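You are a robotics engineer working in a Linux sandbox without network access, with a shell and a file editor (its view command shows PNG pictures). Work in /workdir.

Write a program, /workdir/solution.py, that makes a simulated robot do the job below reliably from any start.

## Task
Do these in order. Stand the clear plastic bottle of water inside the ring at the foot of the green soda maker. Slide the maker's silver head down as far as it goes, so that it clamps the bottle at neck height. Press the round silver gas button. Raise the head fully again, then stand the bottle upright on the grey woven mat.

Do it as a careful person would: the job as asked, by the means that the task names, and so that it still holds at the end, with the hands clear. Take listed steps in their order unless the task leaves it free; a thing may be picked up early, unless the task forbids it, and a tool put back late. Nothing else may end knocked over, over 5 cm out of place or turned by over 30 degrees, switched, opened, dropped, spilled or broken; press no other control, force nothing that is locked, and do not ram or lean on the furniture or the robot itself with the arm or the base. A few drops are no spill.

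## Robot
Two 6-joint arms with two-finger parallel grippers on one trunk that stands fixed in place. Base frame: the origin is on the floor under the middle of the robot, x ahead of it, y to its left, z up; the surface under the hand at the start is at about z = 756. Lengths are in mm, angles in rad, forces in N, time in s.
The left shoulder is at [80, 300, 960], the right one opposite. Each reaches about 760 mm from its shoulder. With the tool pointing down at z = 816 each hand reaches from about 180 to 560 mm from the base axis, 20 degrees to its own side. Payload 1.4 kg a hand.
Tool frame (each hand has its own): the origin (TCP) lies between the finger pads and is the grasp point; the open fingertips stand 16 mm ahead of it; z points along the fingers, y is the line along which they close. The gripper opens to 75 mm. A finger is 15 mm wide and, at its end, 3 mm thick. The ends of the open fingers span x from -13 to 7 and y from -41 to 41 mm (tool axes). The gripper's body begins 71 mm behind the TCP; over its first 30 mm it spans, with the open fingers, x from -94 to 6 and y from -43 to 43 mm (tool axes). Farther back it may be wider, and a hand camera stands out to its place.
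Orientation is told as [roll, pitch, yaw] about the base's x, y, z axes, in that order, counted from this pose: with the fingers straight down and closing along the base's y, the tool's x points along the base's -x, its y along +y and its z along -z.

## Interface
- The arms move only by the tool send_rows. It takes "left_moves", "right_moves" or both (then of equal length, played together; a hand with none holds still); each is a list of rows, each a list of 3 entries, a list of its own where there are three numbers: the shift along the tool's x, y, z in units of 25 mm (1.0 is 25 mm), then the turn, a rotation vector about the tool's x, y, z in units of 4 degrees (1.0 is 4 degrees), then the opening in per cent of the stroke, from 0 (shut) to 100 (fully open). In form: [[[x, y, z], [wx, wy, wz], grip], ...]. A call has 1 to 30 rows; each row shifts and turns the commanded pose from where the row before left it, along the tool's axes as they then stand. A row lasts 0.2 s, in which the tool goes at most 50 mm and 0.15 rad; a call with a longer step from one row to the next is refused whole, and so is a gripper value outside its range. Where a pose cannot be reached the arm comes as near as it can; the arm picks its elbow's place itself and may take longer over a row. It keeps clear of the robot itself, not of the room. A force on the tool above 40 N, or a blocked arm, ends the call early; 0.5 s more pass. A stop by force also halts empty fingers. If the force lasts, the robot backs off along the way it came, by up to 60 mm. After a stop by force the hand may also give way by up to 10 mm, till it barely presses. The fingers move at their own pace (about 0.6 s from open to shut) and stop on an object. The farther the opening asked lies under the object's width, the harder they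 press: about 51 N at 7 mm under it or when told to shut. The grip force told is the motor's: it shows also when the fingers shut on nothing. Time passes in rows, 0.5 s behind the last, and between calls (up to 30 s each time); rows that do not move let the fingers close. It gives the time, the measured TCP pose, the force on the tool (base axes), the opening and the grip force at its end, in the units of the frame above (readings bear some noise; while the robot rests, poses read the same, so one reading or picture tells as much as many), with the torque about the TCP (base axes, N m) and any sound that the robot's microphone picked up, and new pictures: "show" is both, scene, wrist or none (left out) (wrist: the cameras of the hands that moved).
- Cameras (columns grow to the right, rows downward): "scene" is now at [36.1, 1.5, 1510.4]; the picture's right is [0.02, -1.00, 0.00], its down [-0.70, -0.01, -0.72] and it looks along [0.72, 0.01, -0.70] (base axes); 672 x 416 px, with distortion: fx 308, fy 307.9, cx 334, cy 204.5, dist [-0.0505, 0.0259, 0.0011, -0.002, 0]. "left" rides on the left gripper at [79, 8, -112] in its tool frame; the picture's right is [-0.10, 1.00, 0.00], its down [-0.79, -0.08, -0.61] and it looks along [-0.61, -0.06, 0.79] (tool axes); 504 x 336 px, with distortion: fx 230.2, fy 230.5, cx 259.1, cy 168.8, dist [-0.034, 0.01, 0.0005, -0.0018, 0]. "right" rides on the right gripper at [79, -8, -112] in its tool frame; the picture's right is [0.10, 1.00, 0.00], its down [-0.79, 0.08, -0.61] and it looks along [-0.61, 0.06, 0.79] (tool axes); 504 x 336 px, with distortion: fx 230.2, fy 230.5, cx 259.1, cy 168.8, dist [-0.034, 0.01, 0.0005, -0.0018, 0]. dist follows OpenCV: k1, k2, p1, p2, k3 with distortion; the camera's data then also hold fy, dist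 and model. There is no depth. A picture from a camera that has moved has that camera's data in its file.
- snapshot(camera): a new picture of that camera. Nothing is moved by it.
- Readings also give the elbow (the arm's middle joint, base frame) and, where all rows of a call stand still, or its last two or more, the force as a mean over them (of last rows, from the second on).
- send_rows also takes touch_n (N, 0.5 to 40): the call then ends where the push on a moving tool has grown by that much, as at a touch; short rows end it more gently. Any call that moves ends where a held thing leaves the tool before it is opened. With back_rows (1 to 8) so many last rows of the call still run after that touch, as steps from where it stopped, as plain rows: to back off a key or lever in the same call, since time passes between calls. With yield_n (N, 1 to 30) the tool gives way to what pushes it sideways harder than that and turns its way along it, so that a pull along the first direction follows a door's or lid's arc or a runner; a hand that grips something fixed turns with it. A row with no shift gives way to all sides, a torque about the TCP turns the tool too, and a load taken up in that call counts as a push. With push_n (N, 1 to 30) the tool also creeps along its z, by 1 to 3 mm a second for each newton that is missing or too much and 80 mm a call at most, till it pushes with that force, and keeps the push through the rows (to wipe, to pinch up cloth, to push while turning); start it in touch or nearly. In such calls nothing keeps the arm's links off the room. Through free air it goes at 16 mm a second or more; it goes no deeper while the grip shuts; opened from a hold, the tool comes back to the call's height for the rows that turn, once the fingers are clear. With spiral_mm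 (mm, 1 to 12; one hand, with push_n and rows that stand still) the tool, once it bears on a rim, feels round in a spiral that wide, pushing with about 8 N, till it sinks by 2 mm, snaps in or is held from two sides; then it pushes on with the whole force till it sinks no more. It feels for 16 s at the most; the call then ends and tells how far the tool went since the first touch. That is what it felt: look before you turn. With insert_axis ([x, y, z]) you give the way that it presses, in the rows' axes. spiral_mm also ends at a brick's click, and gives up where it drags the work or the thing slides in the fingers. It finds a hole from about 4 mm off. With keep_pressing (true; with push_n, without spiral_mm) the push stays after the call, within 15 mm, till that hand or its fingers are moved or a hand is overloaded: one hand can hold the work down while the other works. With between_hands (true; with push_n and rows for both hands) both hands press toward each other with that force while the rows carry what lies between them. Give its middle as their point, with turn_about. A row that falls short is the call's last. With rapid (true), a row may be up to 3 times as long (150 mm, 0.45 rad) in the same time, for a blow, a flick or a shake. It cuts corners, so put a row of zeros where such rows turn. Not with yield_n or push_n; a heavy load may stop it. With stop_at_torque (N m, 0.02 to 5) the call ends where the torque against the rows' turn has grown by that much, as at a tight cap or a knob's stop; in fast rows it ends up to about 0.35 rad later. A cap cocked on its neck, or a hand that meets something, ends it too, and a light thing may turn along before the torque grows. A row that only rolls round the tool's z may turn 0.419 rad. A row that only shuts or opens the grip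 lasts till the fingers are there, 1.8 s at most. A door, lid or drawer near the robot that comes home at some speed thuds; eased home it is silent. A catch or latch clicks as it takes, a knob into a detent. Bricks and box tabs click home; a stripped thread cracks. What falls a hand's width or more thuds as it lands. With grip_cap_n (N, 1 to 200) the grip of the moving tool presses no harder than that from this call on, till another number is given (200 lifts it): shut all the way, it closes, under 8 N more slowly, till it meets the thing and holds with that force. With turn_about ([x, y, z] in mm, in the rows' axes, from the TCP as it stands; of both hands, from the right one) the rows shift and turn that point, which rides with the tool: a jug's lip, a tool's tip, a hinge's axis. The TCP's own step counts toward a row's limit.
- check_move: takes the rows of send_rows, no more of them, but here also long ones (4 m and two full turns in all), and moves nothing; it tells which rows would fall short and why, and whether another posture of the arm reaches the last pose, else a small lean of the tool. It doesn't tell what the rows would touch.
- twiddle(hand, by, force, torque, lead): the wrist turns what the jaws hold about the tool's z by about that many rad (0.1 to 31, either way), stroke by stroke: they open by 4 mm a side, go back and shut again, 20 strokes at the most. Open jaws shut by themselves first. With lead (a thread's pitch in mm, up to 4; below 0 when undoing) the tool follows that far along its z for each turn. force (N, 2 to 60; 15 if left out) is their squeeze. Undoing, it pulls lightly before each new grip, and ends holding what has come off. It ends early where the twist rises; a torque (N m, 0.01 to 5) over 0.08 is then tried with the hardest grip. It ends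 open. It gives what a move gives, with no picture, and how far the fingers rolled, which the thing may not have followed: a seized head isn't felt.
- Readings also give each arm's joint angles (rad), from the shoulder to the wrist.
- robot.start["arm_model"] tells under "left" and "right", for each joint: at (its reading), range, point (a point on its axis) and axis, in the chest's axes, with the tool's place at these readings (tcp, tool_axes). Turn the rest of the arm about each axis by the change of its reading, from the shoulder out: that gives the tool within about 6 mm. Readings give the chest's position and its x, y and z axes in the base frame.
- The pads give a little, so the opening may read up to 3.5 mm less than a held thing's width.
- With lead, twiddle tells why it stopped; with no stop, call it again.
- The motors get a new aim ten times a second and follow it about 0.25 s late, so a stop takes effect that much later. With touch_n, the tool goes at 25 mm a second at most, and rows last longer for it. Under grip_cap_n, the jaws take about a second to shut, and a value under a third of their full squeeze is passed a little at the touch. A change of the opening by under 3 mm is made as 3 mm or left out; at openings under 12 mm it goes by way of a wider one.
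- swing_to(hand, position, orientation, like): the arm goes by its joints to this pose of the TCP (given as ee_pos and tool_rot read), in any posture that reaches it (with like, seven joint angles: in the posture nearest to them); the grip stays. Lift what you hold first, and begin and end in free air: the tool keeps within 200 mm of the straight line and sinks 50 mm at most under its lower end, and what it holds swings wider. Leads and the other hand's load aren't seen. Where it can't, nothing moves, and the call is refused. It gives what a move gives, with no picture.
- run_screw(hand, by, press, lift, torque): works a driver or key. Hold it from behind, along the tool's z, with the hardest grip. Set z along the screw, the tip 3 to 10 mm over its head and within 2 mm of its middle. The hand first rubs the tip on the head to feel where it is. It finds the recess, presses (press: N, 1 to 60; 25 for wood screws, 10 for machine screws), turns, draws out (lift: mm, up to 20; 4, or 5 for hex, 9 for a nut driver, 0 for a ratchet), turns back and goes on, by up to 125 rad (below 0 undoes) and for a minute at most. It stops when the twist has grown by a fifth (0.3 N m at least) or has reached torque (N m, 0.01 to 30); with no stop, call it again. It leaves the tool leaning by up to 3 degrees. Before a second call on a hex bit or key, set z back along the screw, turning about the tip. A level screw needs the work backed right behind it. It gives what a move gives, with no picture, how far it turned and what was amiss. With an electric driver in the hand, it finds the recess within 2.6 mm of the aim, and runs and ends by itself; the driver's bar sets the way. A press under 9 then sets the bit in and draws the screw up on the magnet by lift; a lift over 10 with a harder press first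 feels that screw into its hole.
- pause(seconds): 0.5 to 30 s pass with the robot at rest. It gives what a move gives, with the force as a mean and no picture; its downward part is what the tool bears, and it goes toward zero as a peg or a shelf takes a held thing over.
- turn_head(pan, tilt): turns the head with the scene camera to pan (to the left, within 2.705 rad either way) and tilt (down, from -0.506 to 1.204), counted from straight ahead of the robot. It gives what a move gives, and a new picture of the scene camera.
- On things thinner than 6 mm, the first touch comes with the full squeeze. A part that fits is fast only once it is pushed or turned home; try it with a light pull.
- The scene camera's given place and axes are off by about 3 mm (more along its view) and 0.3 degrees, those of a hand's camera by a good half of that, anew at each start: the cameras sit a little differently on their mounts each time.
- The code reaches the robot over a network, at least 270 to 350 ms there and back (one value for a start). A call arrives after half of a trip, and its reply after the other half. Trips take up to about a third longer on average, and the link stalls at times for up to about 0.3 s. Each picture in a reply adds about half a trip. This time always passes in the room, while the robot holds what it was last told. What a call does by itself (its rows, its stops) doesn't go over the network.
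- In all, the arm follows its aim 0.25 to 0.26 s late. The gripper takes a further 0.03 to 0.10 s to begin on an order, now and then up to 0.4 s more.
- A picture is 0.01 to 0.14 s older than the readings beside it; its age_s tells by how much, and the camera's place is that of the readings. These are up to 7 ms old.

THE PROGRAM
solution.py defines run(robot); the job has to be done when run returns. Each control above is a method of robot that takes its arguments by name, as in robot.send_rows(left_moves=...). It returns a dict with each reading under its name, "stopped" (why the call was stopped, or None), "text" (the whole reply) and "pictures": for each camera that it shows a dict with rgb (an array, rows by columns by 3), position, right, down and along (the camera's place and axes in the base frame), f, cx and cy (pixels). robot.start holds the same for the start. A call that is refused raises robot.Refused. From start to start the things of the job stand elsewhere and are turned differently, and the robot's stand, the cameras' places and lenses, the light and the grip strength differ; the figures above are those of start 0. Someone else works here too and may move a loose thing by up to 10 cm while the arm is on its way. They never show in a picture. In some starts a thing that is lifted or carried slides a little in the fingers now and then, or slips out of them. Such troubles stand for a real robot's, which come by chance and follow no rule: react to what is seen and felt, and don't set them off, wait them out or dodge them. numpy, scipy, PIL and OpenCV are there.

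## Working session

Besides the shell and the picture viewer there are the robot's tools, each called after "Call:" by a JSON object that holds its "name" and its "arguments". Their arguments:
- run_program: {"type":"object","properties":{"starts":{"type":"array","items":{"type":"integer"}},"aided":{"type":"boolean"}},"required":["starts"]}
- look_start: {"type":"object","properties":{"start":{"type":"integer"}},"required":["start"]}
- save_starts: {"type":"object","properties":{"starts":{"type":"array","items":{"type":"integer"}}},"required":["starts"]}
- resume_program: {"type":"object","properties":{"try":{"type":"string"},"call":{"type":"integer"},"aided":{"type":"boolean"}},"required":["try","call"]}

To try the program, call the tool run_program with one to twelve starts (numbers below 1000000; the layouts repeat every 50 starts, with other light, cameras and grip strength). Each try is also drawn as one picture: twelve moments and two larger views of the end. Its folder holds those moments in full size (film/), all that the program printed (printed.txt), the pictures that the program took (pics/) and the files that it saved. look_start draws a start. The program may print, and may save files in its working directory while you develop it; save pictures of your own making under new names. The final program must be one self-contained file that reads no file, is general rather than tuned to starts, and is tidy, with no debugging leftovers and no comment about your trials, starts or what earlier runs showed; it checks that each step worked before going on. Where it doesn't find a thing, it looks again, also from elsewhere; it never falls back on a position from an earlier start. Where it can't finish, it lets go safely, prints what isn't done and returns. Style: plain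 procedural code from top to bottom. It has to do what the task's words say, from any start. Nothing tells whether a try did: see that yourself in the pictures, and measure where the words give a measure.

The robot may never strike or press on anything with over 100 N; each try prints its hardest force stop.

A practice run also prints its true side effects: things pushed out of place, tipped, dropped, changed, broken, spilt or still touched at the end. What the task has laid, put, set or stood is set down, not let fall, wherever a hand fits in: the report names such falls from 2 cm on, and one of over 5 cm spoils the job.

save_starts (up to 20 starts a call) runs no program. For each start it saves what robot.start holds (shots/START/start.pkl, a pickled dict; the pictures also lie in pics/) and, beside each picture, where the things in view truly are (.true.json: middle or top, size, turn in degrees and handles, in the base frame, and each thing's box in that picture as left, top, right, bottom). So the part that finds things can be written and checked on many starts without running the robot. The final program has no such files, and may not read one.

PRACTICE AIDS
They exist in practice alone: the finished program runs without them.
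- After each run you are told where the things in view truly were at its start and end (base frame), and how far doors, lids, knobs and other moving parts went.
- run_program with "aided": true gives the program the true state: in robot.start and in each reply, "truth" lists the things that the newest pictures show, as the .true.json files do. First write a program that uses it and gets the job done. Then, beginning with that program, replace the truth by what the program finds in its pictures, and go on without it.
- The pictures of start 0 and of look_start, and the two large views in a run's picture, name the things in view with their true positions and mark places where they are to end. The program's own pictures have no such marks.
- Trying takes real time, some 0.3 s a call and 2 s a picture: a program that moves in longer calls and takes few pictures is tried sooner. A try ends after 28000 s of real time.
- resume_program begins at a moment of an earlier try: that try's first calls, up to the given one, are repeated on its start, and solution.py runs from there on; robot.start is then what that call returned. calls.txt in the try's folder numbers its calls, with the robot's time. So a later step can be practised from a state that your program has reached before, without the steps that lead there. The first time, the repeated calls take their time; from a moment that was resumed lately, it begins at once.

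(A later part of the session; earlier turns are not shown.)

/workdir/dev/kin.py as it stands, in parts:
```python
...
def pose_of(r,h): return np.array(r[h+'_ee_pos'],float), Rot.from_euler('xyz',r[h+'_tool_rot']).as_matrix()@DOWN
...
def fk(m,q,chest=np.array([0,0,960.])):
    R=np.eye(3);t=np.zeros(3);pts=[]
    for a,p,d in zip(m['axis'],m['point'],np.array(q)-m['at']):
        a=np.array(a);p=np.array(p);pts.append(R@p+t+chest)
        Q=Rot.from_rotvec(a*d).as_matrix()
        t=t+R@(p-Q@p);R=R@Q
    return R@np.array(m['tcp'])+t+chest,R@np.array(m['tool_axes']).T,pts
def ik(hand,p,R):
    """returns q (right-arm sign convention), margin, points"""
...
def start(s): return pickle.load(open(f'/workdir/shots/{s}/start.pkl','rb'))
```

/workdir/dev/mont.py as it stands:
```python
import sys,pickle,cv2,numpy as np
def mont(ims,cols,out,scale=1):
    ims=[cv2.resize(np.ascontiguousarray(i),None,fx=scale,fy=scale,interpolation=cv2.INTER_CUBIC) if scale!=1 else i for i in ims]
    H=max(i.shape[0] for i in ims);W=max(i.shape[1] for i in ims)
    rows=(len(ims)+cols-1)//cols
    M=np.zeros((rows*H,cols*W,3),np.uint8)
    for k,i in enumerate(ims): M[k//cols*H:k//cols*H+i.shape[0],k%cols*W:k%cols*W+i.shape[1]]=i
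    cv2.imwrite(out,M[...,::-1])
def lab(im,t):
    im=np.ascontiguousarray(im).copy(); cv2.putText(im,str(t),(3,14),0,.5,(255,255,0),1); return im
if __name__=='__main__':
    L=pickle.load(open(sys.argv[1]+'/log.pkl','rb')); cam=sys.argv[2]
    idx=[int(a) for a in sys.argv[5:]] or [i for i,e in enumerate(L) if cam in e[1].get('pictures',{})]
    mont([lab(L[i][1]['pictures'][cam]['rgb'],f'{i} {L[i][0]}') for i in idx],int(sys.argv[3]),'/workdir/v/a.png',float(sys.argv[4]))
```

View /workdir/v/a.png

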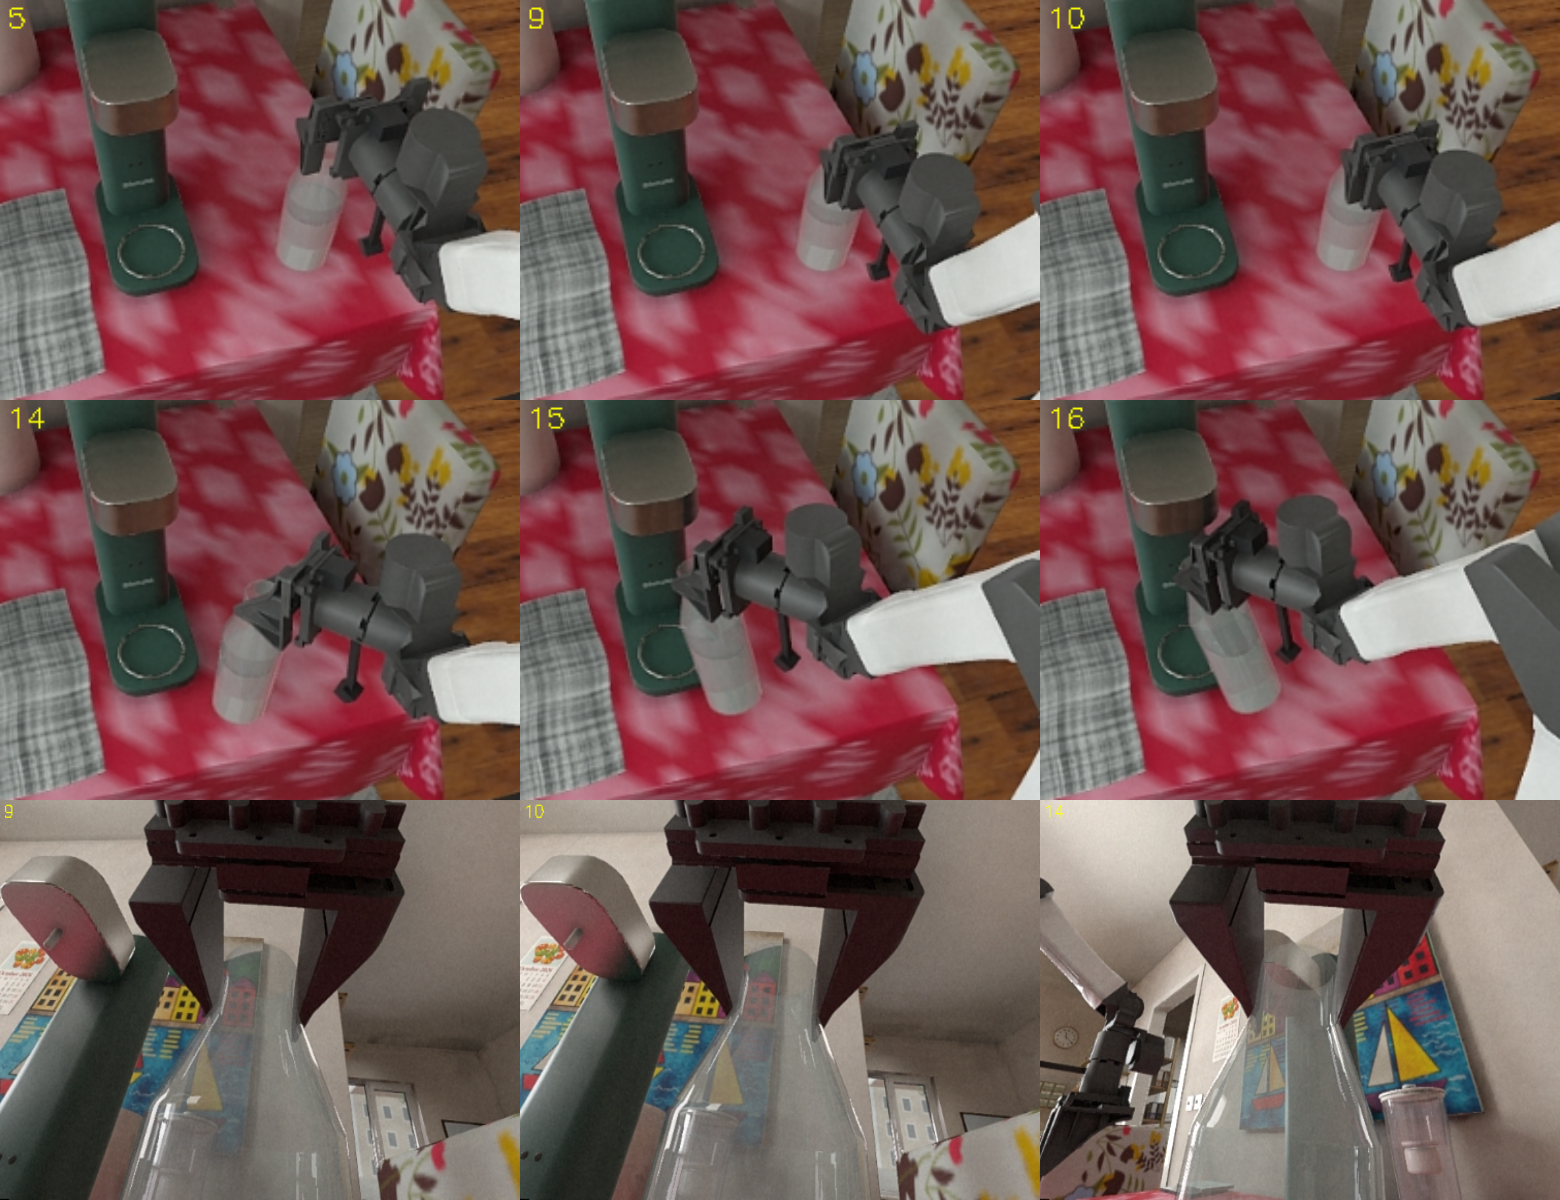

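```bash
cd /workdir; cat > dev/t5.py <<'E'
from kin import *
np.set_printoptions(precision=2,suppress=True,linewidth=170)
import sys
L=pickle.load(open(f'../runs/{sys.argv[1]}/log.pkl','rb')); h=sys.argv[2]
m=L[0][1]['arm_model'][h]
for i,(tag,r,cmd) in enumerate(L):
    if h+'_ee_pos' not in r: continue
    p,R=pose_of(r,h); q=ik(h,p,R)[0]; qc=ik(h,*cmd[h])[0]
    if q is None or qc is None: continue
    _,_,pts=fk(m,r[h+'_joint angles']); F=np.array(r[h+'_ft_force']); T=np.array(r[h+'_torque'])
    J=[]
    for k in (0,1,3,4,5,6):
        qq=np.array(r[h+'_joint angles']); p0,R0,_=fk(m,qq); qq[k]+=1e-4; p1,R1,_=fk(m,qq); J.append(np.r_[(p1-p0)/1e-4/1000,Rot.from_matrix(R1@R0.T).as_rotvec()/1e-4])
    tau=np.array(J)@np.r_[F,T]
    print(i,tag,'dq',np.degrees(q-qc),'tau',tau,'k',tau/(q-qc+1e-9))
E
cd dev; python3 t5.py 006_start0 right | cut -c1-170 | head -22
```

```text
0 start dq [0. 0. 0. 0. 0. 0.] tau [ 0.03  0.02  0.23  0.2   0.   -0.01] k [ 3.28e+07  1.50e+07  2.32e+08  2.01e+08  4.22e+06 -5.76e+06]
1 lift dq [ 0.22  0.23  0.02  0.1  -0.12  0.24] tau [ 0.08  0.24 -0.43 -0.67 -0.08  0.  ] k [   19.89    58.62 -1590.09  -395.51    37.86     1.2 ]
2 lift dq [ 0.39  0.1   0.28 -0.27 -0.47  0.34] tau [-0.4  -0.42 -1.09 -0.57  0.26 -0.13] k [ -59.06 -237.78 -220.93  122.27  -32.27  -22.25]
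3 head dq [ 0.37  0.1   0.28 -0.27 -0.38  0.24] tau [-0.33 -0.04 -0.72 -0.6   0.23 -0.08] k [ -49.92  -22.46 -145.    128.4   -35.27  -18.31]
4 go dq [-0.17 -0.47 -0.5   0.71 -0.11 -0.08] tau [-0.16 -0.99 -1.37 -0.62  0.11 -0.06] k [ 52.27 120.58 156.64 -49.95 -54.36  42.57]
5 go dq [-0.01 -0.86 -0.5   0.93 -0.33 -0.1 ] tau [ 0.   -1.28 -1.38 -0.71 -0.   -0.04] k [-20.03  85.18 158.21 -43.8    0.38  21.17]
6 go dq [-0.17 -0.64 -0.09  0.66  0.06 -0.07] tau [ 0.05 -1.12 -1.06 -0.65 -0.    0.  ] k [-17.78 100.34 638.09 -56.55  -3.86  -1.37]
7 settle dq [-0.15 -0.56 -0.22  0.71 -0.07 -0.06] tau [-0.09 -0.98 -0.98 -0.6   0.02 -0.02] k [ 35.99  99.82 251.71 -48.13 -16.9   22.67]
8 go dq [-0.15 -0.53 -0.22  0.67 -0.07 -0.06] tau [ 0.27 -1.09 -1.09 -0.66 -0.1   0.01] k [-101.71  117.41  290.9   -56.52   79.39  -12.02]
9 close dq [-0.06 -0.13 -0.15 -0.07  0.02 -0.15] tau [-0.07 -0.26 -0.59 -0.16  0.01  0.  ] k [ 59.82 116.82 228.37 138.42  35.    -1.88]
10 up dq [ 0.11  0.62  0.34  0.1  -0.16 -0.11] tau [-0.14  1.51  1.07  0.79  0.01 -0.02] k [-75.93 140.15 181.56 447.25  -4.97  10.8 ]
11 up dq [ 0.11  0.9   0.66  1.28 -0.22 -0.11] tau [-0.17  1.57  1.02  0.77  0.06 -0.04] k [-85.45 100.13  88.58  34.5  -16.12  20.34]
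12 up dq [ 0.02  1.25  1.13  2.12 -0.02 -0.1 ] tau [-0.18  2.15  2.05  1.18  0.08 -0.03] k [-419.22   98.47  104.18   32.   -303.98   14.23]
13 up dq [ 0.17  1.68  1.36  3.46 -0.22 -0.07] tau [ 0.12  2.5   2.3   1.34 -0.08 -0.02] k [40.87 85.13 96.9  22.25 21.24 14.23]
14 go dq [-0.36  1.18  2.27  6.15 -0.61 -0.69] tau [ 0.06  1.73  3.08  1.29 -0.13 -0.09] k [-9.39 83.71 77.59 12.05 12.18  7.56]
15 go dq [-0.59  0.77  2.37  5.79 -0.33 -0.72] tau [-0.35  1.75  3.14  1.27 -0.05 -0.16] k [ 34.33 130.27  75.86  12.58   8.62  12.76]
16 go dq [-0.68  1.08  2.26  6.58 -0.3  -0.66] tau [-0.37  1.94  3.33  1.4  -0.12 -0.13] k [ 31.38 103.1   84.22  12.14  22.71  11.6 ]
17 fix dq [-0.45  0.86  3.02  9.07  0.34  0.15] tau [-0.48  1.71  3.82  1.6  -0.08  0.1 ] k [ 61.26 113.81  72.43  10.12 -14.02  38.11]
18 fix dq [0.18 0.93 3.13 6.66 1.89 0.8 ] tau [ 0.37  2.04  4.19  1.56 -0.4   0.14] k [116.64 125.01  76.7   13.41 -12.23  10.39]
19 fix dq [1.03 1.37 2.25 7.02 0.81 0.18] tau [ 1.81  2.47  3.01  1.36 -0.49  0.09] k [100.46 103.13  76.75  11.1  -34.43  30.84]
20 down dq [1.04 0.75 1.76 8.14 0.8  0.18] tau [ 0.92  1.9   2.56  1.42 -0.23  0.09] k [ 50.47 145.35  83.39   9.98 -16.2   28.76]
21 down dq [1.02 0.17 1.28 9.18 1.   0.2 ] tau [ 1.04 -0.02  1.25  0.97 -0.29  0.15] k [ 58.34  -7.85  55.52   6.06 -16.7   43.22]
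```

```bash
cd /workdir; cat > dev/xlib.py <<'E'
import numpy as np, cv2, pickle, warnings
from scipy.spatial.transform import Rotation as Rot
np.set_printoptions(precision=1,suppress=True,linewidth=200)
UP=np.array([0,0,1.]); DOWN=np.diag([-1.,1,-1]); rad=np.radians
LOG=[]; S={}; A={}
KP=np.array([80,80,80,11,11,11.])*1000
def pose_of(r,h): return np.array(r[h+'_ee_pos'],float), Rot.from_euler('xyz',r[h+'_tool_rot']).as_matrix()@DOWN
def euler_of(R):
    with warnings.catch_warnings():
        warnings.simplefilter('ignore')
        return Rot.from_matrix(R@DOWN).as_euler('xyz').tolist()
def aim(az,dip=0.,roll=0.):
    return Rot.from_euler('z',az).as_matrix()@Rot.from_euler('y',dip-np.pi/2).as_matrix()@DOWN@Rot.from_euler('z',roll).as_matrix()
L1,L2=264.,252.3
def base_of(h): return np.array([60,300. if h=='left' else -300.,960])
def ik(hand,p,R):
    base=base_of(hand); x,y,z=R.T
    W=p-166.6*z-43.6*x
    d=W-base; a=np.arctan2(d[1],d[0]); out=np.array([np.cos(a),np.sin(a),0]); n=np.cross(UP,out)
    h=z-n*(z@n); h/=np.linalg.norm(h)
    yaw=np.arcsin(np.clip(z@n,-1,1)); x0=np.cross(n,h)
    roll=np.arctan2(np.cross(x0,x)@z,x0@x)
    J4=W-73.9*h
    r=(J4-base)@out-20; zz=J4[2]-960; D=np.hypot(r,zz)
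    j2=np.arctan2(r,zz)-np.arccos(np.clip((L1**2+D*D-L2**2)/(2*L1*D),-1,1))
    j3=np.pi-np.arccos(np.clip((L1**2+L2**2-D*D)/(2*L1*L2),-1,1))+0.240
    j4=np.arctan2(h@out,h[2])-j2-j3; j4=(j4+np.pi)%(2*np.pi)-np.pi
    return np.array([a,j2,j3,j4,yaw,roll])
def fk(hand,q):
    out=np.array([np.cos(q[0]),np.sin(q[0]),0]); n=np.cross(UP,out); d=lambda a: out*np.sin(a)+UP*np.cos(a)
    h=d(q[1]+q[2]+q[3]); W=base_of(hand)+20*out+L1*d(q[1])+L2*d(q[1]+q[2]-.24)+73.9*h
    z=h*np.cos(q[4])+n*np.sin(q[4]); x0=np.cross(n,h); x=x0*np.cos(q[5])+np.cross(z,x0)*np.sin(q[5])
    return W+166.6*z+43.6*x,np.c_[x,np.cross(z,x),z]
def lever(hand,q):
    z=fk(hand,q)[0][2]; return np.array([(fk(hand,q+1e-4*e)[0][2]-z)/1e-4 for e in np.eye(6)])
def init(robot):
    S['robot']=robot; S['r']=robot.start
    for h in('left','right'):
        A[h]=dict(want=pose_of(robot.start,h),cmd=pose_of(robot.start,h),load=0.,trim=np.zeros(6),grip=100 if robot.start[h+'_width']>70 else 0)
    LOG.append(('start',robot.start,{h:dict(A[h]) for h in A}))
def thing(name,r=None):
    for e in ([(0,r)] if r else LOG[::-1]):
        t=e[1].get('truth')
        if isinstance(t,dict): t=t.get('things',t)
        for x in t or []:
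            if x['name']==name: return x
def note(tag,r,h=None):
    if 'left_ee_pos' in r or 'right_ee_pos' in r: S['r']={**S['r'],**r}
    LOG.append((tag,r,{k:dict(A[k]) for k in A}))
    if h:
        p,R=pose_of(r,h); wp,wR=A[h]['want']
        snd=[l for l in r['text'].split('\n') if 'sound' in l or 'heard' in l]
        print(f"{len(LOG)-1} {tag:6s} t={r['time_s']:.0f} p={p} dp={p-wp} dR={np.degrees(Rot.from_matrix(wR.T@R).as_rotvec())} ld={A[h]['load']:.1f} F={r[h+'_ft_force']} w={r[h+'_width']} g={r[h+'_grasp_force']}",r['stopped'] or '',snd or '')
    if r.get('pictures') and r.get('truth'):
        t=thing('soda bottle',r); hd=thing('soda maker head',r); m=thing('soda maker bottle seat',r); b=thing('soda maker gas button',r)
        print('       bottle',t and (t['centre'],t['tilt'],t['foot_top_z']),'head',hd and hd['now'],'seat',m and (m['top'],m['yaw']),'btn',b and b['now'])
    return r
def go(h,p=None,R=None,grip=None,load=None,trim=None,tag='go',show='none',step=30,turn=.12,hold=0,n=1,**kw):
    a=A[h]; p0,R0=a['want']; p=p0 if p is None else np.array(p,float); R=R0 if R is None else R
    load=a['load'] if load is None else load; trim=a['trim'] if trim is None else trim
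    if grip is not None: a['grip']=grip
    w=Rot.from_matrix(R0.T@R).as_rotvec()
    n=max(n,int(np.ceil(max(np.linalg.norm(p-p0)/step,np.linalg.norm(w)/turn,abs(load-a['load'])/1.5))))
    rows=[]; cp,cR=a['cmd']
    for t in np.arange(1,n+1)/n:
        q=ik(h,p0+(p-p0)*t,R0@Rot.from_rotvec(w*t).as_matrix())
        np_,nR=fk(h,q+lever(h,q)*(a['load']+(load-a['load'])*t)/KP+a['trim']+(trim-a['trim'])*t)
        rows.append([(cR.T@(np_-cp)/25).tolist(),(Rot.from_matrix(cR.T@nR).as_rotvec()/rad(4)).tolist(),a['grip']]); cp,cR=np_,nR
    rows+=[[[0,0,0],[0,0,0],a['grip']]]*hold
    while len(rows)>30:
        r=S['robot'].send_rows(**{h+'_moves':rows[:30]},**kw); rows=rows[30:]
        if r['stopped']: rows=[]; break
    if rows: r=S['robot'].send_rows(**{h+'_moves':rows},show=show,**kw)
    a.update(want=(p,R),cmd=(cp,cR),load=load,trim=trim); note(tag,r,h)
    if r['stopped']: a.update(want=pose_of(r,h),cmd=pose_of(r,h),load=0.,trim=np.zeros(6))
    return r
def settle(h,n=3,tol=1.5,gain=.8,**kw):
    a=A[h]
    for i in range(n):
        p,R=pose_of(S['r'],h)
        if np.linalg.norm(p-a['want'][0])<tol and Rot.from_matrix(R.T@a['want'][1]).magnitude()<rad(1): break
        go(h,trim=a['trim']+gain*(ik(h,*a['want'])-ik(h,p,R)),tag='settle',n=2,hold=1,**kw)
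def swing(h,p,R,tag='swing'):
    r=S['robot'].swing_to(hand=h,position=[float(v) for v in p],orientation=euler_of(R)); P=(np.array(p,float),R); A[h].update(want=P,cmd=P,load=0.,trim=np.zeros(6)); return note(tag,r,h)
def snap(c='scene',tag='snap'): return note(tag,S['robot'].snapshot(camera=c))
def head(pan,tilt): return note('head',S['robot'].turn_head(pan=pan,tilt=tilt))
def lift(h,ang=0.7):
    p,R=A[h]['want']; b=base_of(h); d=p-b; d[2]=0; d/=np.linalg.norm(d); sh=b+20*d; n=np.cross(d,UP)
    for a in (ang/2,ang):
        Q=Rot.from_rotvec(n*a).as_matrix(); go(h,sh+Q@(p-sh),Q@R,tag='lift')
def save(): pickle.dump(LOG,open('log.pkl','wb'))
E
cat > dev/x3.py <<'E'
def run(robot):
    init(robot)
    try:
        lift('right')
        head(-0.25,0.95)
        b=np.array(thing('soda bottle')['centre']); seat=np.array(thing('soda maker bottle seat')['top'])
        R=aim(rad(45),0); h='right'
        go(h,[b[0],b[1],1100],R)
        go(h,[b[0],b[1],1020],R,show='both')
        go(h,[b[0],b[1],970],R,step=10); settle(h); snap()
        go(h,grip=0,hold=3,show='both',tag='close')
        go(h,[b[0],b[1],985],load=5.5,n=6,hold=2,show='both',tag='up'); settle(h,show='scene')
        go(h,[b[0],b[1],1004],n=4,hold=2,show='both',tag='up'); settle(h,show='scene')
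        if thing('soda bottle')['foot_top_z'][0]<783: return
        go(h,[seat[0]-70,seat[1]-70,1004],step=15,hold=2,show='both'); settle(h,show='scene')
        if thing('soda bottle')['foot_top_z'][0]<783: return
        go(h,[seat[0],seat[1],1004],step=10,hold=2,show='both'); settle(h,show='scene')
        for k in range(3):
            c=np.array(thing('soda bottle')['centre']); d=seat-c; d[2]=0
            go(h,A[h]['want'][0]+d*.7,n=2,hold=2,show='both',tag='fix'); settle(h,show='scene')
        for k in range(4):
            go(h,A[h]['want'][0]-[0,0,4],n=2,hold=2,show='scene',tag='down')
        for ld in (4,2.5,1,0):
            go(h,load=ld,n=2,hold=2,show='scene',tag='unload')
        go(h,grip=100,hold=3,show='both',tag='open')
        go(h,A[h]['want'][0]-90*R[:,2],step=10,show='both',tag='back')
    finally: save()
E
cat dev/xlib.py dev/x3.py > solution.py
```

```text
(no output)
```

Call:
{"name": "run_program", "arguments": {"starts": [0], "aided": true}}

```text
start 0: the program ran to its end; ended at 84 s after 43 calls; force stops 0; side effects: none; picture: runs/007_start0/film.png
truly, at the start (base frame, mm): soda bottle middle [468.0, -289.0, 869.0], turned 89.0 degrees; soda maker bottle seat top [512.0, -70.0, 777.0], turned -90.0 degrees; soda maker head middle [525.0, -70.0, 1084.0], slid to 0.8 (shut 0.0, open 58.0); soda maker gas button middle [630.0, -70.0, 1151.0], slid to -0.0 (shut 0.0, open 3.0); woven table mat middle [505.0, 260.0, 758.0], its own corners [[665.0, 502.0, 758.0], [334.0, 488.0, 760.0], [351.0, 27.0, 758.0], [682.0, 41.0, 759.0]], 100% lying open; soda maker middle [565.0, -70.0, 952.0], turned -90.0 degrees
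truly, at the end (base frame, mm): soda bottle middle [510.0, -68.0, 890.0], turned 92.0 degrees; soda maker bottle seat top [512.0, -63.0, 777.0], turned -92.0 degrees; soda maker head middle [525.0, -64.0, 1084.0], slid to 0.7 (shut 0.0, open 58.0); soda maker gas button middle [630.0, -68.0, 1151.0], slid to -0.0 (shut 0.0, open 3.0); woven table mat middle [505.0, 260.0, 758.0], its own corners [[665.0, 502.0, 758.0], [334.0, 488.0, 760.0], [351.0, 27.0, 758.0], [682.0, 41.0, 759.0]], 100% lying open; soda maker middle [565.0, -65.0, 952.0], turned -92.0 degrees
truly, parts that move: soda maker head slides from 0 (shut) to 58 (open) mm: 0.8 at the start, 0.7 to 0.8 on the way, 0.7 at the end; soda maker gas button slides from 0 (shut) to 3 (open) mm: -0 at the start, -0 to -0 on the way, -0 at the end
[ 0.7 -0.1  0. ] ld=5.5 F=[0.3, 0.3, -6.7] w=43.1 g=50.6  
       bottle ([513.0, -73.0, 896.0], 2, [782.0, 1010.0]) head 0.7 seat ([512.0, -64.0, 780.0], -92.0) btn -0.0
34 down   t=65 p=[ 514.6  -69.1 1001.9] dp=[-0.2 -1.2  1.9] dR=[ 0.6 -0.2  0. ] ld=5.5 F=[-3.0, 0.7, -5.9] w=43.1 g=50.9  
       bottle ([511.0, -73.0, 895.0], 1, [781.0, 1009.0]) head 0.7 seat ([512.0, -64.0, 779.0], -92.0) btn -0.0
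35 down   t=67 p=[ 514.2  -69.  1001.4] dp=[-0.6 -1.1  5.4] dR=[ 0.5 -0.2 -0. ] ld=5.5 F=[-4.0, 0.1, -3.0] w=43.1 g=50.6  
       bottle ([511.0, -73.0, 895.0], 1, [781.0, 1009.0]) head 0.7 seat ([512.0, -64.0, 779.0], -92.0) btn -0.0
36 down   t=68 p=[ 513.9  -68.2 1001.2] dp=[-0.9 -0.3  9.2] dR=[ 0.3 -0.8 -0.3] ld=5.5 F=[-5.5, 0.1, -2.2] w=43.1 g=50.7  
       bottle ([512.0, -71.0, 895.0], 1, [781.0, 1008.0]) head 0.7 seat ([512.0, -64.0, 778.0], -92.0) btn -0.0
37 down   t=70 p=[513.4 -67.  998.4] dp=[-1.4  0.9 10.4] dR=[-0.1 -1.  -0.3] ld=5.5 F=[-6.0, -1.3, -2.6] w=43.1 g=50.8  
       bottle ([512.0, -70.0, 892.0], 1, [779.0, 1005.0]) head 0.7 seat ([512.0, -64.0, 778.0], -92.0) btn -0.0
38 unload t=72 p=[512.1 -66.3 997. ] dp=[-2.7  1.6  9. ] dR=[-0.4 -0.8 -0.3] ld=4.0 F=[-4.5, -1.4, -0.7] w=42.9 g=50.2  
       bottle ([510.0, -69.0, 891.0], 1, [778.0, 1004.0]) head 0.7 seat ([512.0, -63.0, 777.0], -92.0) btn -0.0
39 unload t=74 p=[512.4 -66.  995.5] dp=[-2.4  1.9  7.5] dR=[-0.4 -0.9 -0.1] ld=2.5 F=[-5.7, -1.3, -0.3] w=42.9 g=50.8  
       bottle ([511.0, -68.0, 890.0], 0, [777.0, 1003.0]) head 0.7 seat ([512.0, -63.0, 777.0], -92.0) btn -0.0
40 unload t=76 p=[512.2 -65.7 994.8] dp=[-2.6  2.2  6.8] dR=[-0.6 -0.9 -0.1] ld=1.0 F=[-5.2, -0.1, 1.5] w=42.9 g=49.9  
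       bottle ([511.0, -68.0, 890.0], 0, [777.0, 1003.0]) head 0.7 seat ([512.0, -63.0, 777.0], -92.0) btn -0.0
41 unload t=78 p=[512.1 -65.6 994.4] dp=[-2.7  2.3  6.4] dR=[-0.6 -0.9 -0. ] ld=0.0 F=[-5.3, -1.5, 2.3] w=42.9 g=50.4  
       bottle ([511.0, -68.0, 890.0], 0, [777.0, 1003.0]) head 0.7 seat ([512.0, -63.0, 777.0], -92.0) btn -0.0
42 open   t=80 p=[517.8 -72.2 992.3] dp=[ 3.  -4.3  4.3] dR=[ 2.1 -0.5  0.2] ld=0.0 F=[-4.2, -1.0, 1.6] w=75.0 g=0.1  
       bottle ([511.0, -68.0, 890.0], 1, [777.0, 1003.0]) head 0.7 seat ([512.0, -63.0, 777.0], -92.0) btn -0.0
43 back   t=83 p=[ 458.5 -137.8  981.2] dp=[ 7.3 -6.3 -6.8] dR=[3.1 1.2 1.2] ld=0.0 F=[4.7, 2.4, -2.1] w=75.0 g=0.0  
       bottle ([510.0, -68.0, 890.0], 1, [777.0, 1003.0]) head 0.7 seat ([512.0, -63.0, 777.0], -92.0) btn -0.0
```

```bash
cd /workdir; d=$(ls -d runs/* | tail -1); cat $d/printed.txt | cut -c1-170
```

```text
1 lift   t=1 p=[ 317.9 -301.7  965.2] dp=[-0.9  0.7 -1.6] dR=[0.1 0.6 0.1] ld=0.0 F=[3.3, 0.1, -0.2] w=75.0 g=0.0  
2 lift   t=3 p=[ 301.4 -301.  1046.9] dp=[-0.6  1.3 -1.4] dR=[-0.   0.3  0.1] ld=0.0 F=[1.5, -0.4, 4.6] w=75.0 g=0.1  
       bottle ([468.0, -289.0, 869.0], 0, [757.0, 982.0]) head 0.8 seat ([512.0, -70.0, 777.0], -90.0) btn -0.0
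4 go     t=8 p=[ 467.  -287.  1099.1] dp=[-1.   2.  -0.9] dR=[0.2 0.2 0. ] ld=0.0 F=[-2.0, 1.1, 2.1] w=75.0 g=0.1  
5 go     t=9 p=[ 469.4 -288.6 1023.4] dp=[1.4 0.4 3.4] dR=[ 0.1 -0.2 -0.7] ld=0.0 F=[-0.1, 1.1, 2.4] w=75.0 g=0.0  
       bottle ([468.0, -289.0, 869.0], 0, [757.0, 982.0]) head 0.8 seat ([512.0, -70.0, 777.0], -90.0) btn -0.0
6 go     t=11 p=[ 468.4 -289.   972.9] dp=[0.4 0.  2.9] dR=[ 0.1 -0.1 -0.5] ld=0.0 F=[0.2, 0.8, 2.7] w=75.0 g=0.0  
7 settle t=13 p=[ 468.8 -289.1  971.1] dp=[ 0.8 -0.1  1.1] dR=[ 0.1 -0.1 -0.4] ld=0.0 F=[0.3, 0.8, 2.4] w=75.0 g=0.0  
       bottle ([468.0, -289.0, 869.0], 0, [757.0, 982.0]) head 0.8 seat ([512.0, -70.0, 777.0], -90.0) btn -0.0
9 close  t=15 p=[ 467.9 -288.5  970.4] dp=[-0.1  0.5  0.4] dR=[-0.3 -0.1 -0.5] ld=0.0 F=[-0.6, 1.2, 1.2] w=43.1 g=50.7  
       bottle ([468.0, -290.0, 870.0], 0, [757.0, 982.0]) head 0.8 seat ([512.0, -70.0, 777.0], -90.0) btn -0.0
10 up     t=18 p=[ 466.8 -288.1  973.4] dp=[ -1.2   0.9 -11.6] dR=[-0.1  0.8  1.2] ld=5.5 F=[-0.4, 0.6, -9.2] w=43.1 g=50.8  
       bottle ([464.0, -289.0, 871.0], 3, [756.0, 986.0]) head 0.8 seat ([512.0, -70.0, 777.0], -90.0) btn -0.0
11 settle t=20 p=[ 466.8 -288.1  981.8] dp=[-1.2  0.9 -3.2] dR=[-0.   0.3  0.9] ld=5.5 F=[0.9, 0.8, -8.6] w=43.1 g=51.2  
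       bottle ([464.0, -288.0, 879.0], 2, [765.0, 994.0]) head 0.8 seat ([512.0, -70.0, 777.0], -90.0) btn -0.0
12 settle t=22 p=[ 468.2 -288.4  985.3] dp=[0.2 0.6 0.3] dR=[0.  0.1 0.2] ld=5.5 F=[0.9, 0.5, -8.6] w=43.1 g=50.9  
       bottle ([467.0, -289.0, 883.0], 1, [769.0, 996.0]) head 0.8 seat ([512.0, -70.0, 777.0], -90.0) btn -0.0
13 up     t=24 p=[ 467.5 -288.1 1004. ] dp=[-0.5  0.9  0. ] dR=[-0.   0.   0.1] ld=5.5 F=[-0.1, -0.5, -8.9] w=43.1 g=50.6  
       bottle ([466.0, -289.0, 901.0], 1, [787.0, 1015.0]) head 0.8 seat ([512.0, -70.0, 777.0], -90.0) btn -0.0
14 go     t=28 p=[ 443.9 -139.5 1011.2] dp=[1.9 0.5 7.2] dR=[-0.  -0.7 -0.1] ld=5.5 F=[3.9, 0.5, -7.9] w=43.1 g=50.9  
       bottle ([443.0, -144.0, 905.0], 1, [792.0, 1018.0]) head 0.8 seat ([512.0, -70.0, 777.0], -90.0) btn -0.0
15 settle t=30 p=[ 443.  -140.5 1008.9] dp=[ 1.  -0.5  4.9] dR=[-0.  -0.4 -0.1] ld=5.5 F=[1.6, -0.2, -4.4] w=43.1 g=50.2  
       bottle ([442.0, -145.0, 903.0], 1, [790.0, 1016.0]) head 0.8 seat ([512.0, -70.0, 777.0], -90.0) btn -0.0
16 settle t=31 p=[ 441.6 -140.3 1005.5] dp=[-0.4 -0.3  1.5] dR=[ 0.  -0.3 -0.1] ld=5.5 F=[1.8, 0.1, -4.5] w=43.1 g=50.3  
       bottle ([440.0, -145.0, 900.0], 1, [787.0, 1014.0]) head 0.8 seat ([512.0, -70.0, 777.0], -90.0) btn -0.0
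17 settle t=33 p=[ 441.6 -140.3 1004.7] dp=[-0.4 -0.3  0.7] dR=[-0.  -0.1 -0. ] ld=5.5 F=[-1.2, 0.5, -3.7] w=43.1 g=50.5  
       bottle ([440.0, -145.0, 899.0], 1, [786.0, 1013.0]) head 0.8 seat ([512.0, -70.0, 777.0], -90.0) btn -0.0
18 go     t=36 p=[ 508.8  -73.1 1002.5] dp=[-3.2 -3.1 -1.5] dR=[-0.2  0.1 -0.2] ld=5.5 F=[-5.6, -3.5, -5.9] w=43.1 g=50.2  
       bottle ([507.0, -80.0, 895.0], 2, [781.0, 1010.0]) head 0.8 seat ([512.0, -69.0, 777.0], -90.0) btn -0.0
19 settle t=38 p=[ 508.7  -69.7 1001.9] dp=[-3.3  0.3 -2.1] dR=[-0.4  0.3 -0.1] ld=5.5 F=[-4.4, -2.0, -6.2] w=43.1 g=50.3  
       bottle ([506.0, -77.0, 895.0], 2, [780.0, 1009.0]) head 0.7 seat ([512.0, -68.0, 777.0], -91.0) btn -0.0
20 settle t=40 p=[ 509.   -68.2 1002. ] dp=[-3.   1.8 -2. ] dR=[-0.7  0.  -0.1] ld=5.5 F=[-8.2, -4.6, -4.4] w=43.1 g=50.0  
       bottle ([506.0, -75.0, 895.0], 2, [781.0, 1009.0]) head 0.7 seat ([512.0, -66.0, 777.0], -91.0) btn -0.0
21 settle t=42 p=[ 509.9  -66.5 1002.2] dp=[-2.1  3.5 -1.8] dR=[-0.9  0.2 -0. ] ld=5.5 F=[-8.0, -3.0, -5.1] w=43.1 g=50.9  
       bottle ([506.0, -71.0, 895.0], 2, [781.0, 1010.0]) head 0.7 seat ([512.0, -64.0, 777.0], -92.0) btn -0.0
22 fix    t=43 p=[ 512.2  -65.2 1003.8] dp=[-4.   4.1 -0.2] dR=[-1.1 -0.  -0.1] ld=5.5 F=[-10.3, -3.5, -6.0] w=43.1 g=50.7  
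       bottle ([509.0, -70.0, 897.0], 2, [783.0, 1011.0]) head 0.7 seat ([512.0, -63.0, 779.0], -92.0) btn -0.0
23 settle t=45 p=[ 514.2  -64.6 1005. ] dp=[-2.   4.7  1. ] dR=[-1.2 -0.2 -0.3] ld=5.5 F=[-11.2, -2.2, -5.5] w=43.1 g=50.6  
       bottle ([511.0, -68.0, 898.0], 2, [784.0, 1012.0]) head 0.7 seat ([512.0, -62.0, 779.0], -93.0) btn -0.0
24 settle t=47 p=[ 514.4  -64.7 1005.2] dp=[-1.8  4.6  1.2] dR=[-1.  -0.3 -0.2] ld=5.5 F=[-8.0, -2.4, -5.7] w=43.1 g=51.0  
       bottle ([511.0, -68.0, 898.0], 2, [784.0, 1012.0]) head 0.7 seat ([512.0, -62.0, 780.0], -93.0) btn -0.0
25 settle t=49 p=[ 514.8  -65.1 1005.5] dp=[-1.4  4.2  1.5] dR=[-0.9 -0.2 -0.2] ld=5.5 F=[-6.6, -0.8, -5.3] w=43.1 g=50.8  
       bottle ([511.0, -68.0, 898.0], 2, [785.0, 1012.0]) head 0.7 seat ([512.0, -62.0, 780.0], -93.0) btn -0.0
26 fix    t=50 p=[ 515.2  -66.2 1005.3] dp=[-1.7  4.5  1.3] dR=[-0.8 -0.2 -0.2] ld=5.5 F=[-7.4, 0.4, -2.4] w=43.1 g=50.3  
       bottle ([512.0, -69.0, 899.0], 1, [785.0, 1012.0]) head 0.7 seat ([512.0, -63.0, 780.0], -92.0) btn -0.0
27 settle t=52 p=[ 516.9  -68.5 1005.4] dp=[-0.   2.2  1.4] dR=[-0.3 -0.3 -0.2] ld=5.5 F=[-7.7, 0.9, -5.4] w=43.1 g=50.1  
       bottle ([513.0, -72.0, 899.0], 1, [785.0, 1013.0]) head 0.7 seat ([512.0, -64.0, 780.0], -92.0) btn -0.0
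28 settle t=54 p=[ 518.4  -71.5 1005.5] dp=[ 1.5 -0.8  1.5] dR=[-0.  -0.2 -0.1] ld=5.5 F=[-5.2, 0.8, -5.1] w=43.1 g=51.2  
       bottle ([515.0, -74.0, 899.0], 1, [785.0, 1013.0]) head 0.7 seat ([512.0, -66.0, 781.0], -91.0) btn -0.0
29 settle t=56 p=[ 518.4  -71.4 1005.5] dp=[ 1.5 -0.7  1.5] dR=[ 0.1 -0.3 -0.1] ld=5.5 F=[-4.8, 0.2, -3.6] w=43.1 g=50.3  
       bottle ([515.0, -74.0, 899.0], 1, [785.0, 1013.0]) head 0.7 seat ([512.0, -66.0, 781.0], -91.0) btn -0.0
30 fix    t=58 p=[ 518.9  -71.6 1005.7] dp=[ 4.1 -3.7  1.7] dR=[ 0.5 -0.3 -0.1] ld=5.5 F=[-3.4, 0.1, -3.9] w=43.1 g=50.8  
       bottle ([516.0, -75.0, 899.0], 1, [785.0, 1013.0]) head 0.7 seat ([512.0, -66.0, 781.0], -91.0) btn -0.0
31 settle t=59 p=[ 518.3  -71.2 1005. ] dp=[ 3.5 -3.3  1. ] dR=[ 1.  -0.3 -0.1] ld=5.5 F=[-1.2, -2.0, -5.0] w=43.1 g=50.4  
       bottle ([515.0, -75.0, 898.0], 1, [784.0, 1012.0]) head 0.7 seat ([512.0, -66.0, 781.0], -92.0) btn -0.0
32 settle t=61 p=[ 517.   -69.4 1003.5] dp=[ 2.2 -1.5 -0.5] dR=[ 0.7 -0.1  0.1] ld=5.5 F=[-2.3, -0.8, -5.8] w=43.1 g=50.5  
       bottle ([513.0, -73.0, 896.0], 2, [782.0, 1010.0]) head 0.7 seat ([512.0, -64.0, 780.0], -92.0) btn -0.0
33 settle t=63 p=[ 516.2  -69.3 1003. ] dp=[ 1.4 -1.4 -1. ] dR=[ 0.7 -0.1  0. ] ld=5.5 F=[0.3, 0.3, -6.7] w=43.1 g=50.6  
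       bottle ([513.0, -73.0, 896.0], 2, [782.0, 1010.0]) head 0.7 seat ([512.0, -64.0, 780.0], -92.0) btn -0.0
34 down   t=65 p=[ 514.6  -69.1 1001.9] dp=[-0.2 -1.2  1.9] dR=[ 0.6 -0.2  0. ] ld=5.5 F=[-3.0, 0.7, -5.9] w=43.1 g=50.9  
       bottle ([511.0, -73.0, 895.0], 1, [781.0, 1009.0]) head 0.7 seat ([512.0, -64.0, 779.0], -92.0) btn -0.0
35 down   t=67 p=[ 514.2  -69.  1001.4] dp=[-0.6 -1.1  5.4] dR=[ 0.5 -0.2 -0. ] ld=5.5 F=[-4.0, 0.1, -3.0] w=43.1 g=50.6  
       bottle ([511.0, -73.0, 895.0], 1, [781.0, 1009.0]) head 0.7 seat ([512.0, -64.0, 779.0], -92.0) btn -0.0
36 down   t=68 p=[ 513.9  -68.2 1001.2] dp=[-0.9 -0.3  9.2] dR=[ 0.3 -0.8 -0.3] ld=5.5 F=[-5.5, 0.1, -2.2] w=43.1 g=50.7  
       bottle ([512.0, -71.0, 895.0], 1, [781.0, 1008.0]) head 0.7 seat ([512.0, -64.0, 778.0], -92.0) btn -0.0
37 down   t=70 p=[513.4 -67.  998.4] dp=[-1.4  0.9 10.4] dR=[-0.1 -1.  -0.3] ld=5.5 F=[-6.0, -1.3, -2.6] w=43.1 g=50.8  
       bottle ([512.0, -70.0, 892.0], 1, [779.0, 1005.0]) head 0.7 seat ([512.0, -64.0, 778.0], -92.0) btn -0.0
38 unload t=72 p=[512.1 -66.3 997. ] dp=[-2.7  1.6  9. ] dR=[-0.4 -0.8 -0.3] ld=4.0 F=[-4.5, -1.4, -0.7] w=42.9 g=50.2  
       bottle ([510.0, -69.0, 891.0], 1, [778.0, 1004.0]) head 0.7 seat ([512.0, -63.0, 777.0], -92.0) btn -0.0
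39 unload t=74 p=[512.4 -66.  995.5] dp=[-2.4  1.9  7.5] dR=[-0.4 -0.9 -0.1] ld=2.5 F=[-5.7, -1.3, -0.3] w=42.9 g=50.8  
       bottle ([511.0, -68.0, 890.0], 0, [777.0, 1003.0]) head 0.7 seat ([512.0, -63.0, 777.0], -92.0) btn -0.0
40 unload t=76 p=[512.2 -65.7 994.8] dp=[-2.6  2.2  6.8] dR=[-0.6 -0.9 -0.1] ld=1.0 F=[-5.2, -0.1, 1.5] w=42.9 g=49.9  
       bottle ([511.0, -68.0, 890.0], 0, [777.0, 1003.0]) head 0.7 seat ([512.0, -63.0, 777.0], -92.0) btn -0.0
41 unload t=78 p=[512.1 -65.6 994.4] dp=[-2.7  2.3  6.4] dR=[-0.6 -0.9 -0. ] ld=0.0 F=[-5.3, -1.5, 2.3] w=42.9 g=50.4  
       bottle ([511.0, -68.0, 890.0], 0, [777.0, 1003.0]) head 0.7 seat ([512.0, -63.0, 777.0], -92.0) btn -0.0
42 open   t=80 p=[517.8 -72.2 992.3] dp=[ 3.  -4.3  4.3] dR=[ 2.1 -0.5  0.2] ld=0.0 F=[-4.2, -1.0, 1.6] w=75.0 g=0.1  
       bottle ([511.0, -68.0, 890.0], 1, [777.0, 1003.0]) head 0.7 seat ([512.0, -63.0, 777.0], -92.0) btn -0.0
43 back   t=83 p=[ 458.5 -137.8  981.2] dp=[ 7.3 -6.3 -6.8] dR=[3.1 1.2 1.2] ld=0.0 F=[4.7, 2.4, -2.1] w=75.0 g=0.0  
       bottle ([510.0, -68.0, 890.0], 1, [777.0, 1003.0]) head 0.7 seat ([512.0, -63.0, 777.0], -92.0) btn -0.0
```

```bash
cd /workdir; python3 - <<'E'
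import sys; sys.path.insert(0,'dev')
from mont import *
L=pickle.load(open('runs/007_start0/log.pkl','rb'))
P=lambda i,c='scene':L[i][1]['pictures'][c]['rgb']
ims=[lab(P(i)[70:250,240:440],i) for i in (14,18,43)]+[lab(P(i,'right')[::-1,::-1][:,70:440],i) for i in (14,18,43)]
ims=[cv2.resize(i,(540,490),interpolation=cv2.INTER_CUBIC) for i in ims]
mont(ims,3,'v/a.png',1)
E
```

```text
(no output)
```

View /workdir/v/a.png

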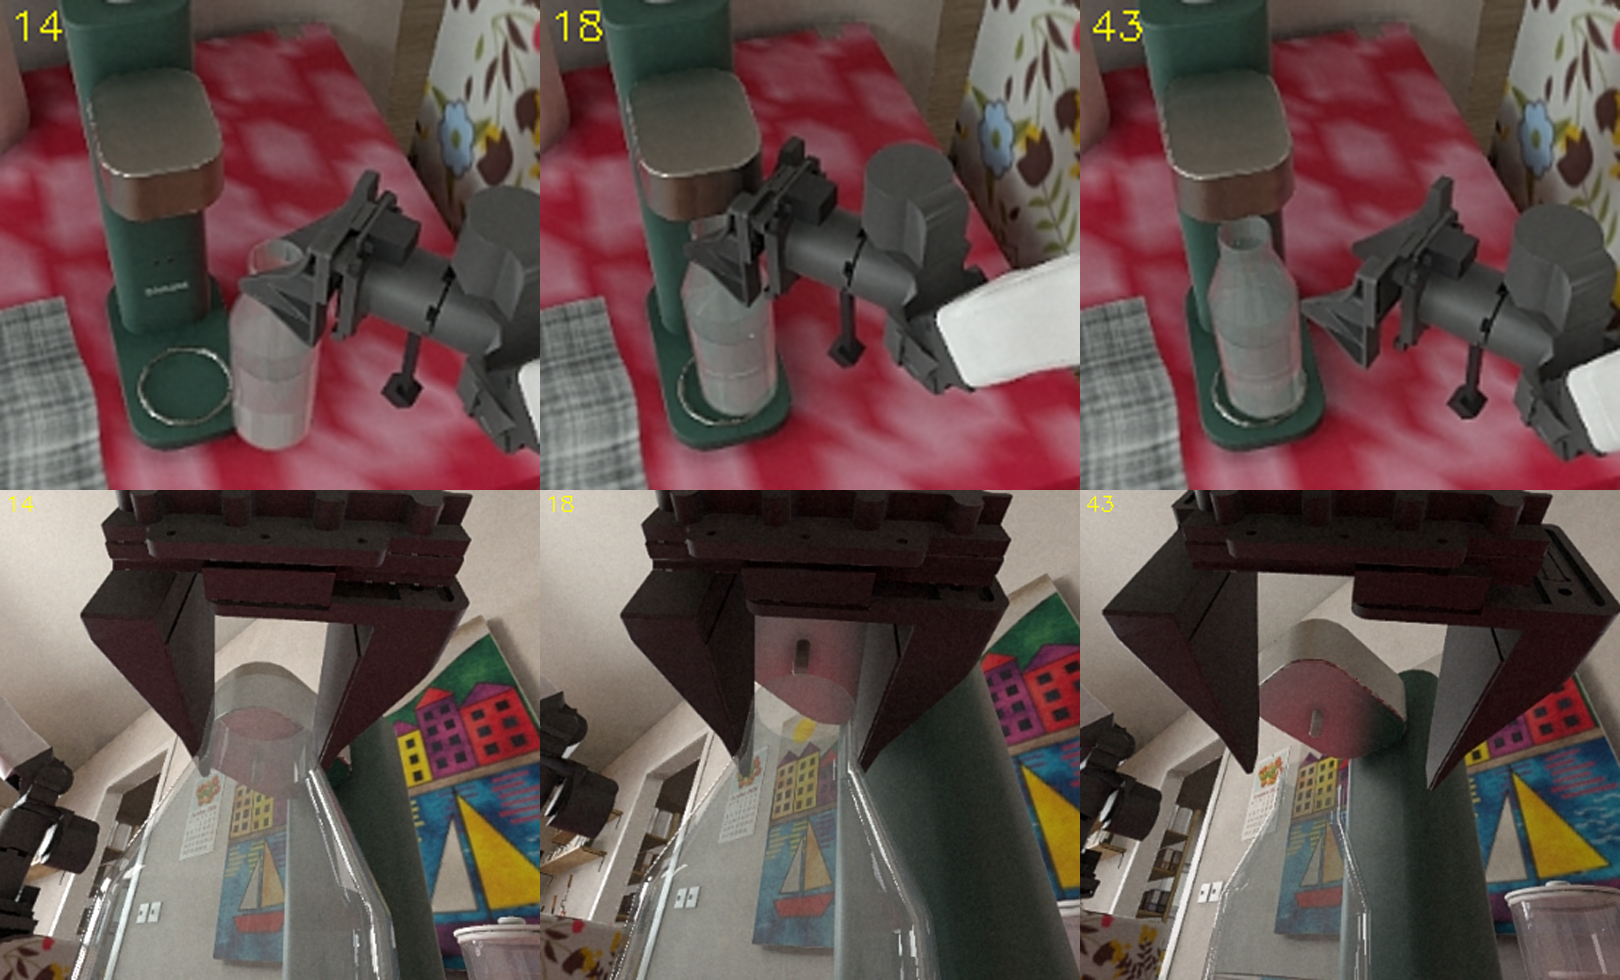

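```bash
cd /workdir; cat > dev/x4.py <<'E'
def run(robot):
    init(robot)
    try:
        lift('right'); h='right'
        head(-0.1,0.75)
        go(h,[380,-250,1250],aim(rad(40),0))
        for g in (57,100,0):
            for roll in (0,90,-90):
                go(h,[290,60,1270],aim(rad(90),0,rad(roll)),grip=g,hold=3); snap()
            go(h,[290,60,1270],aim(rad(90),0,rad(45)),grip=g,hold=3); snap()
            go(h,[290,60,1270],aim(rad(90),0,rad(-45)),grip=g,hold=3); snap()
        print(robot.check_move(right_moves=[[[0,0,20],[0,0,0],0],[[0,0,-20],[0,0,0],0]]))
    finally: save()
E
cat dev/xlib.py dev/x4.py > solution.py
```

```text
(no output)
```

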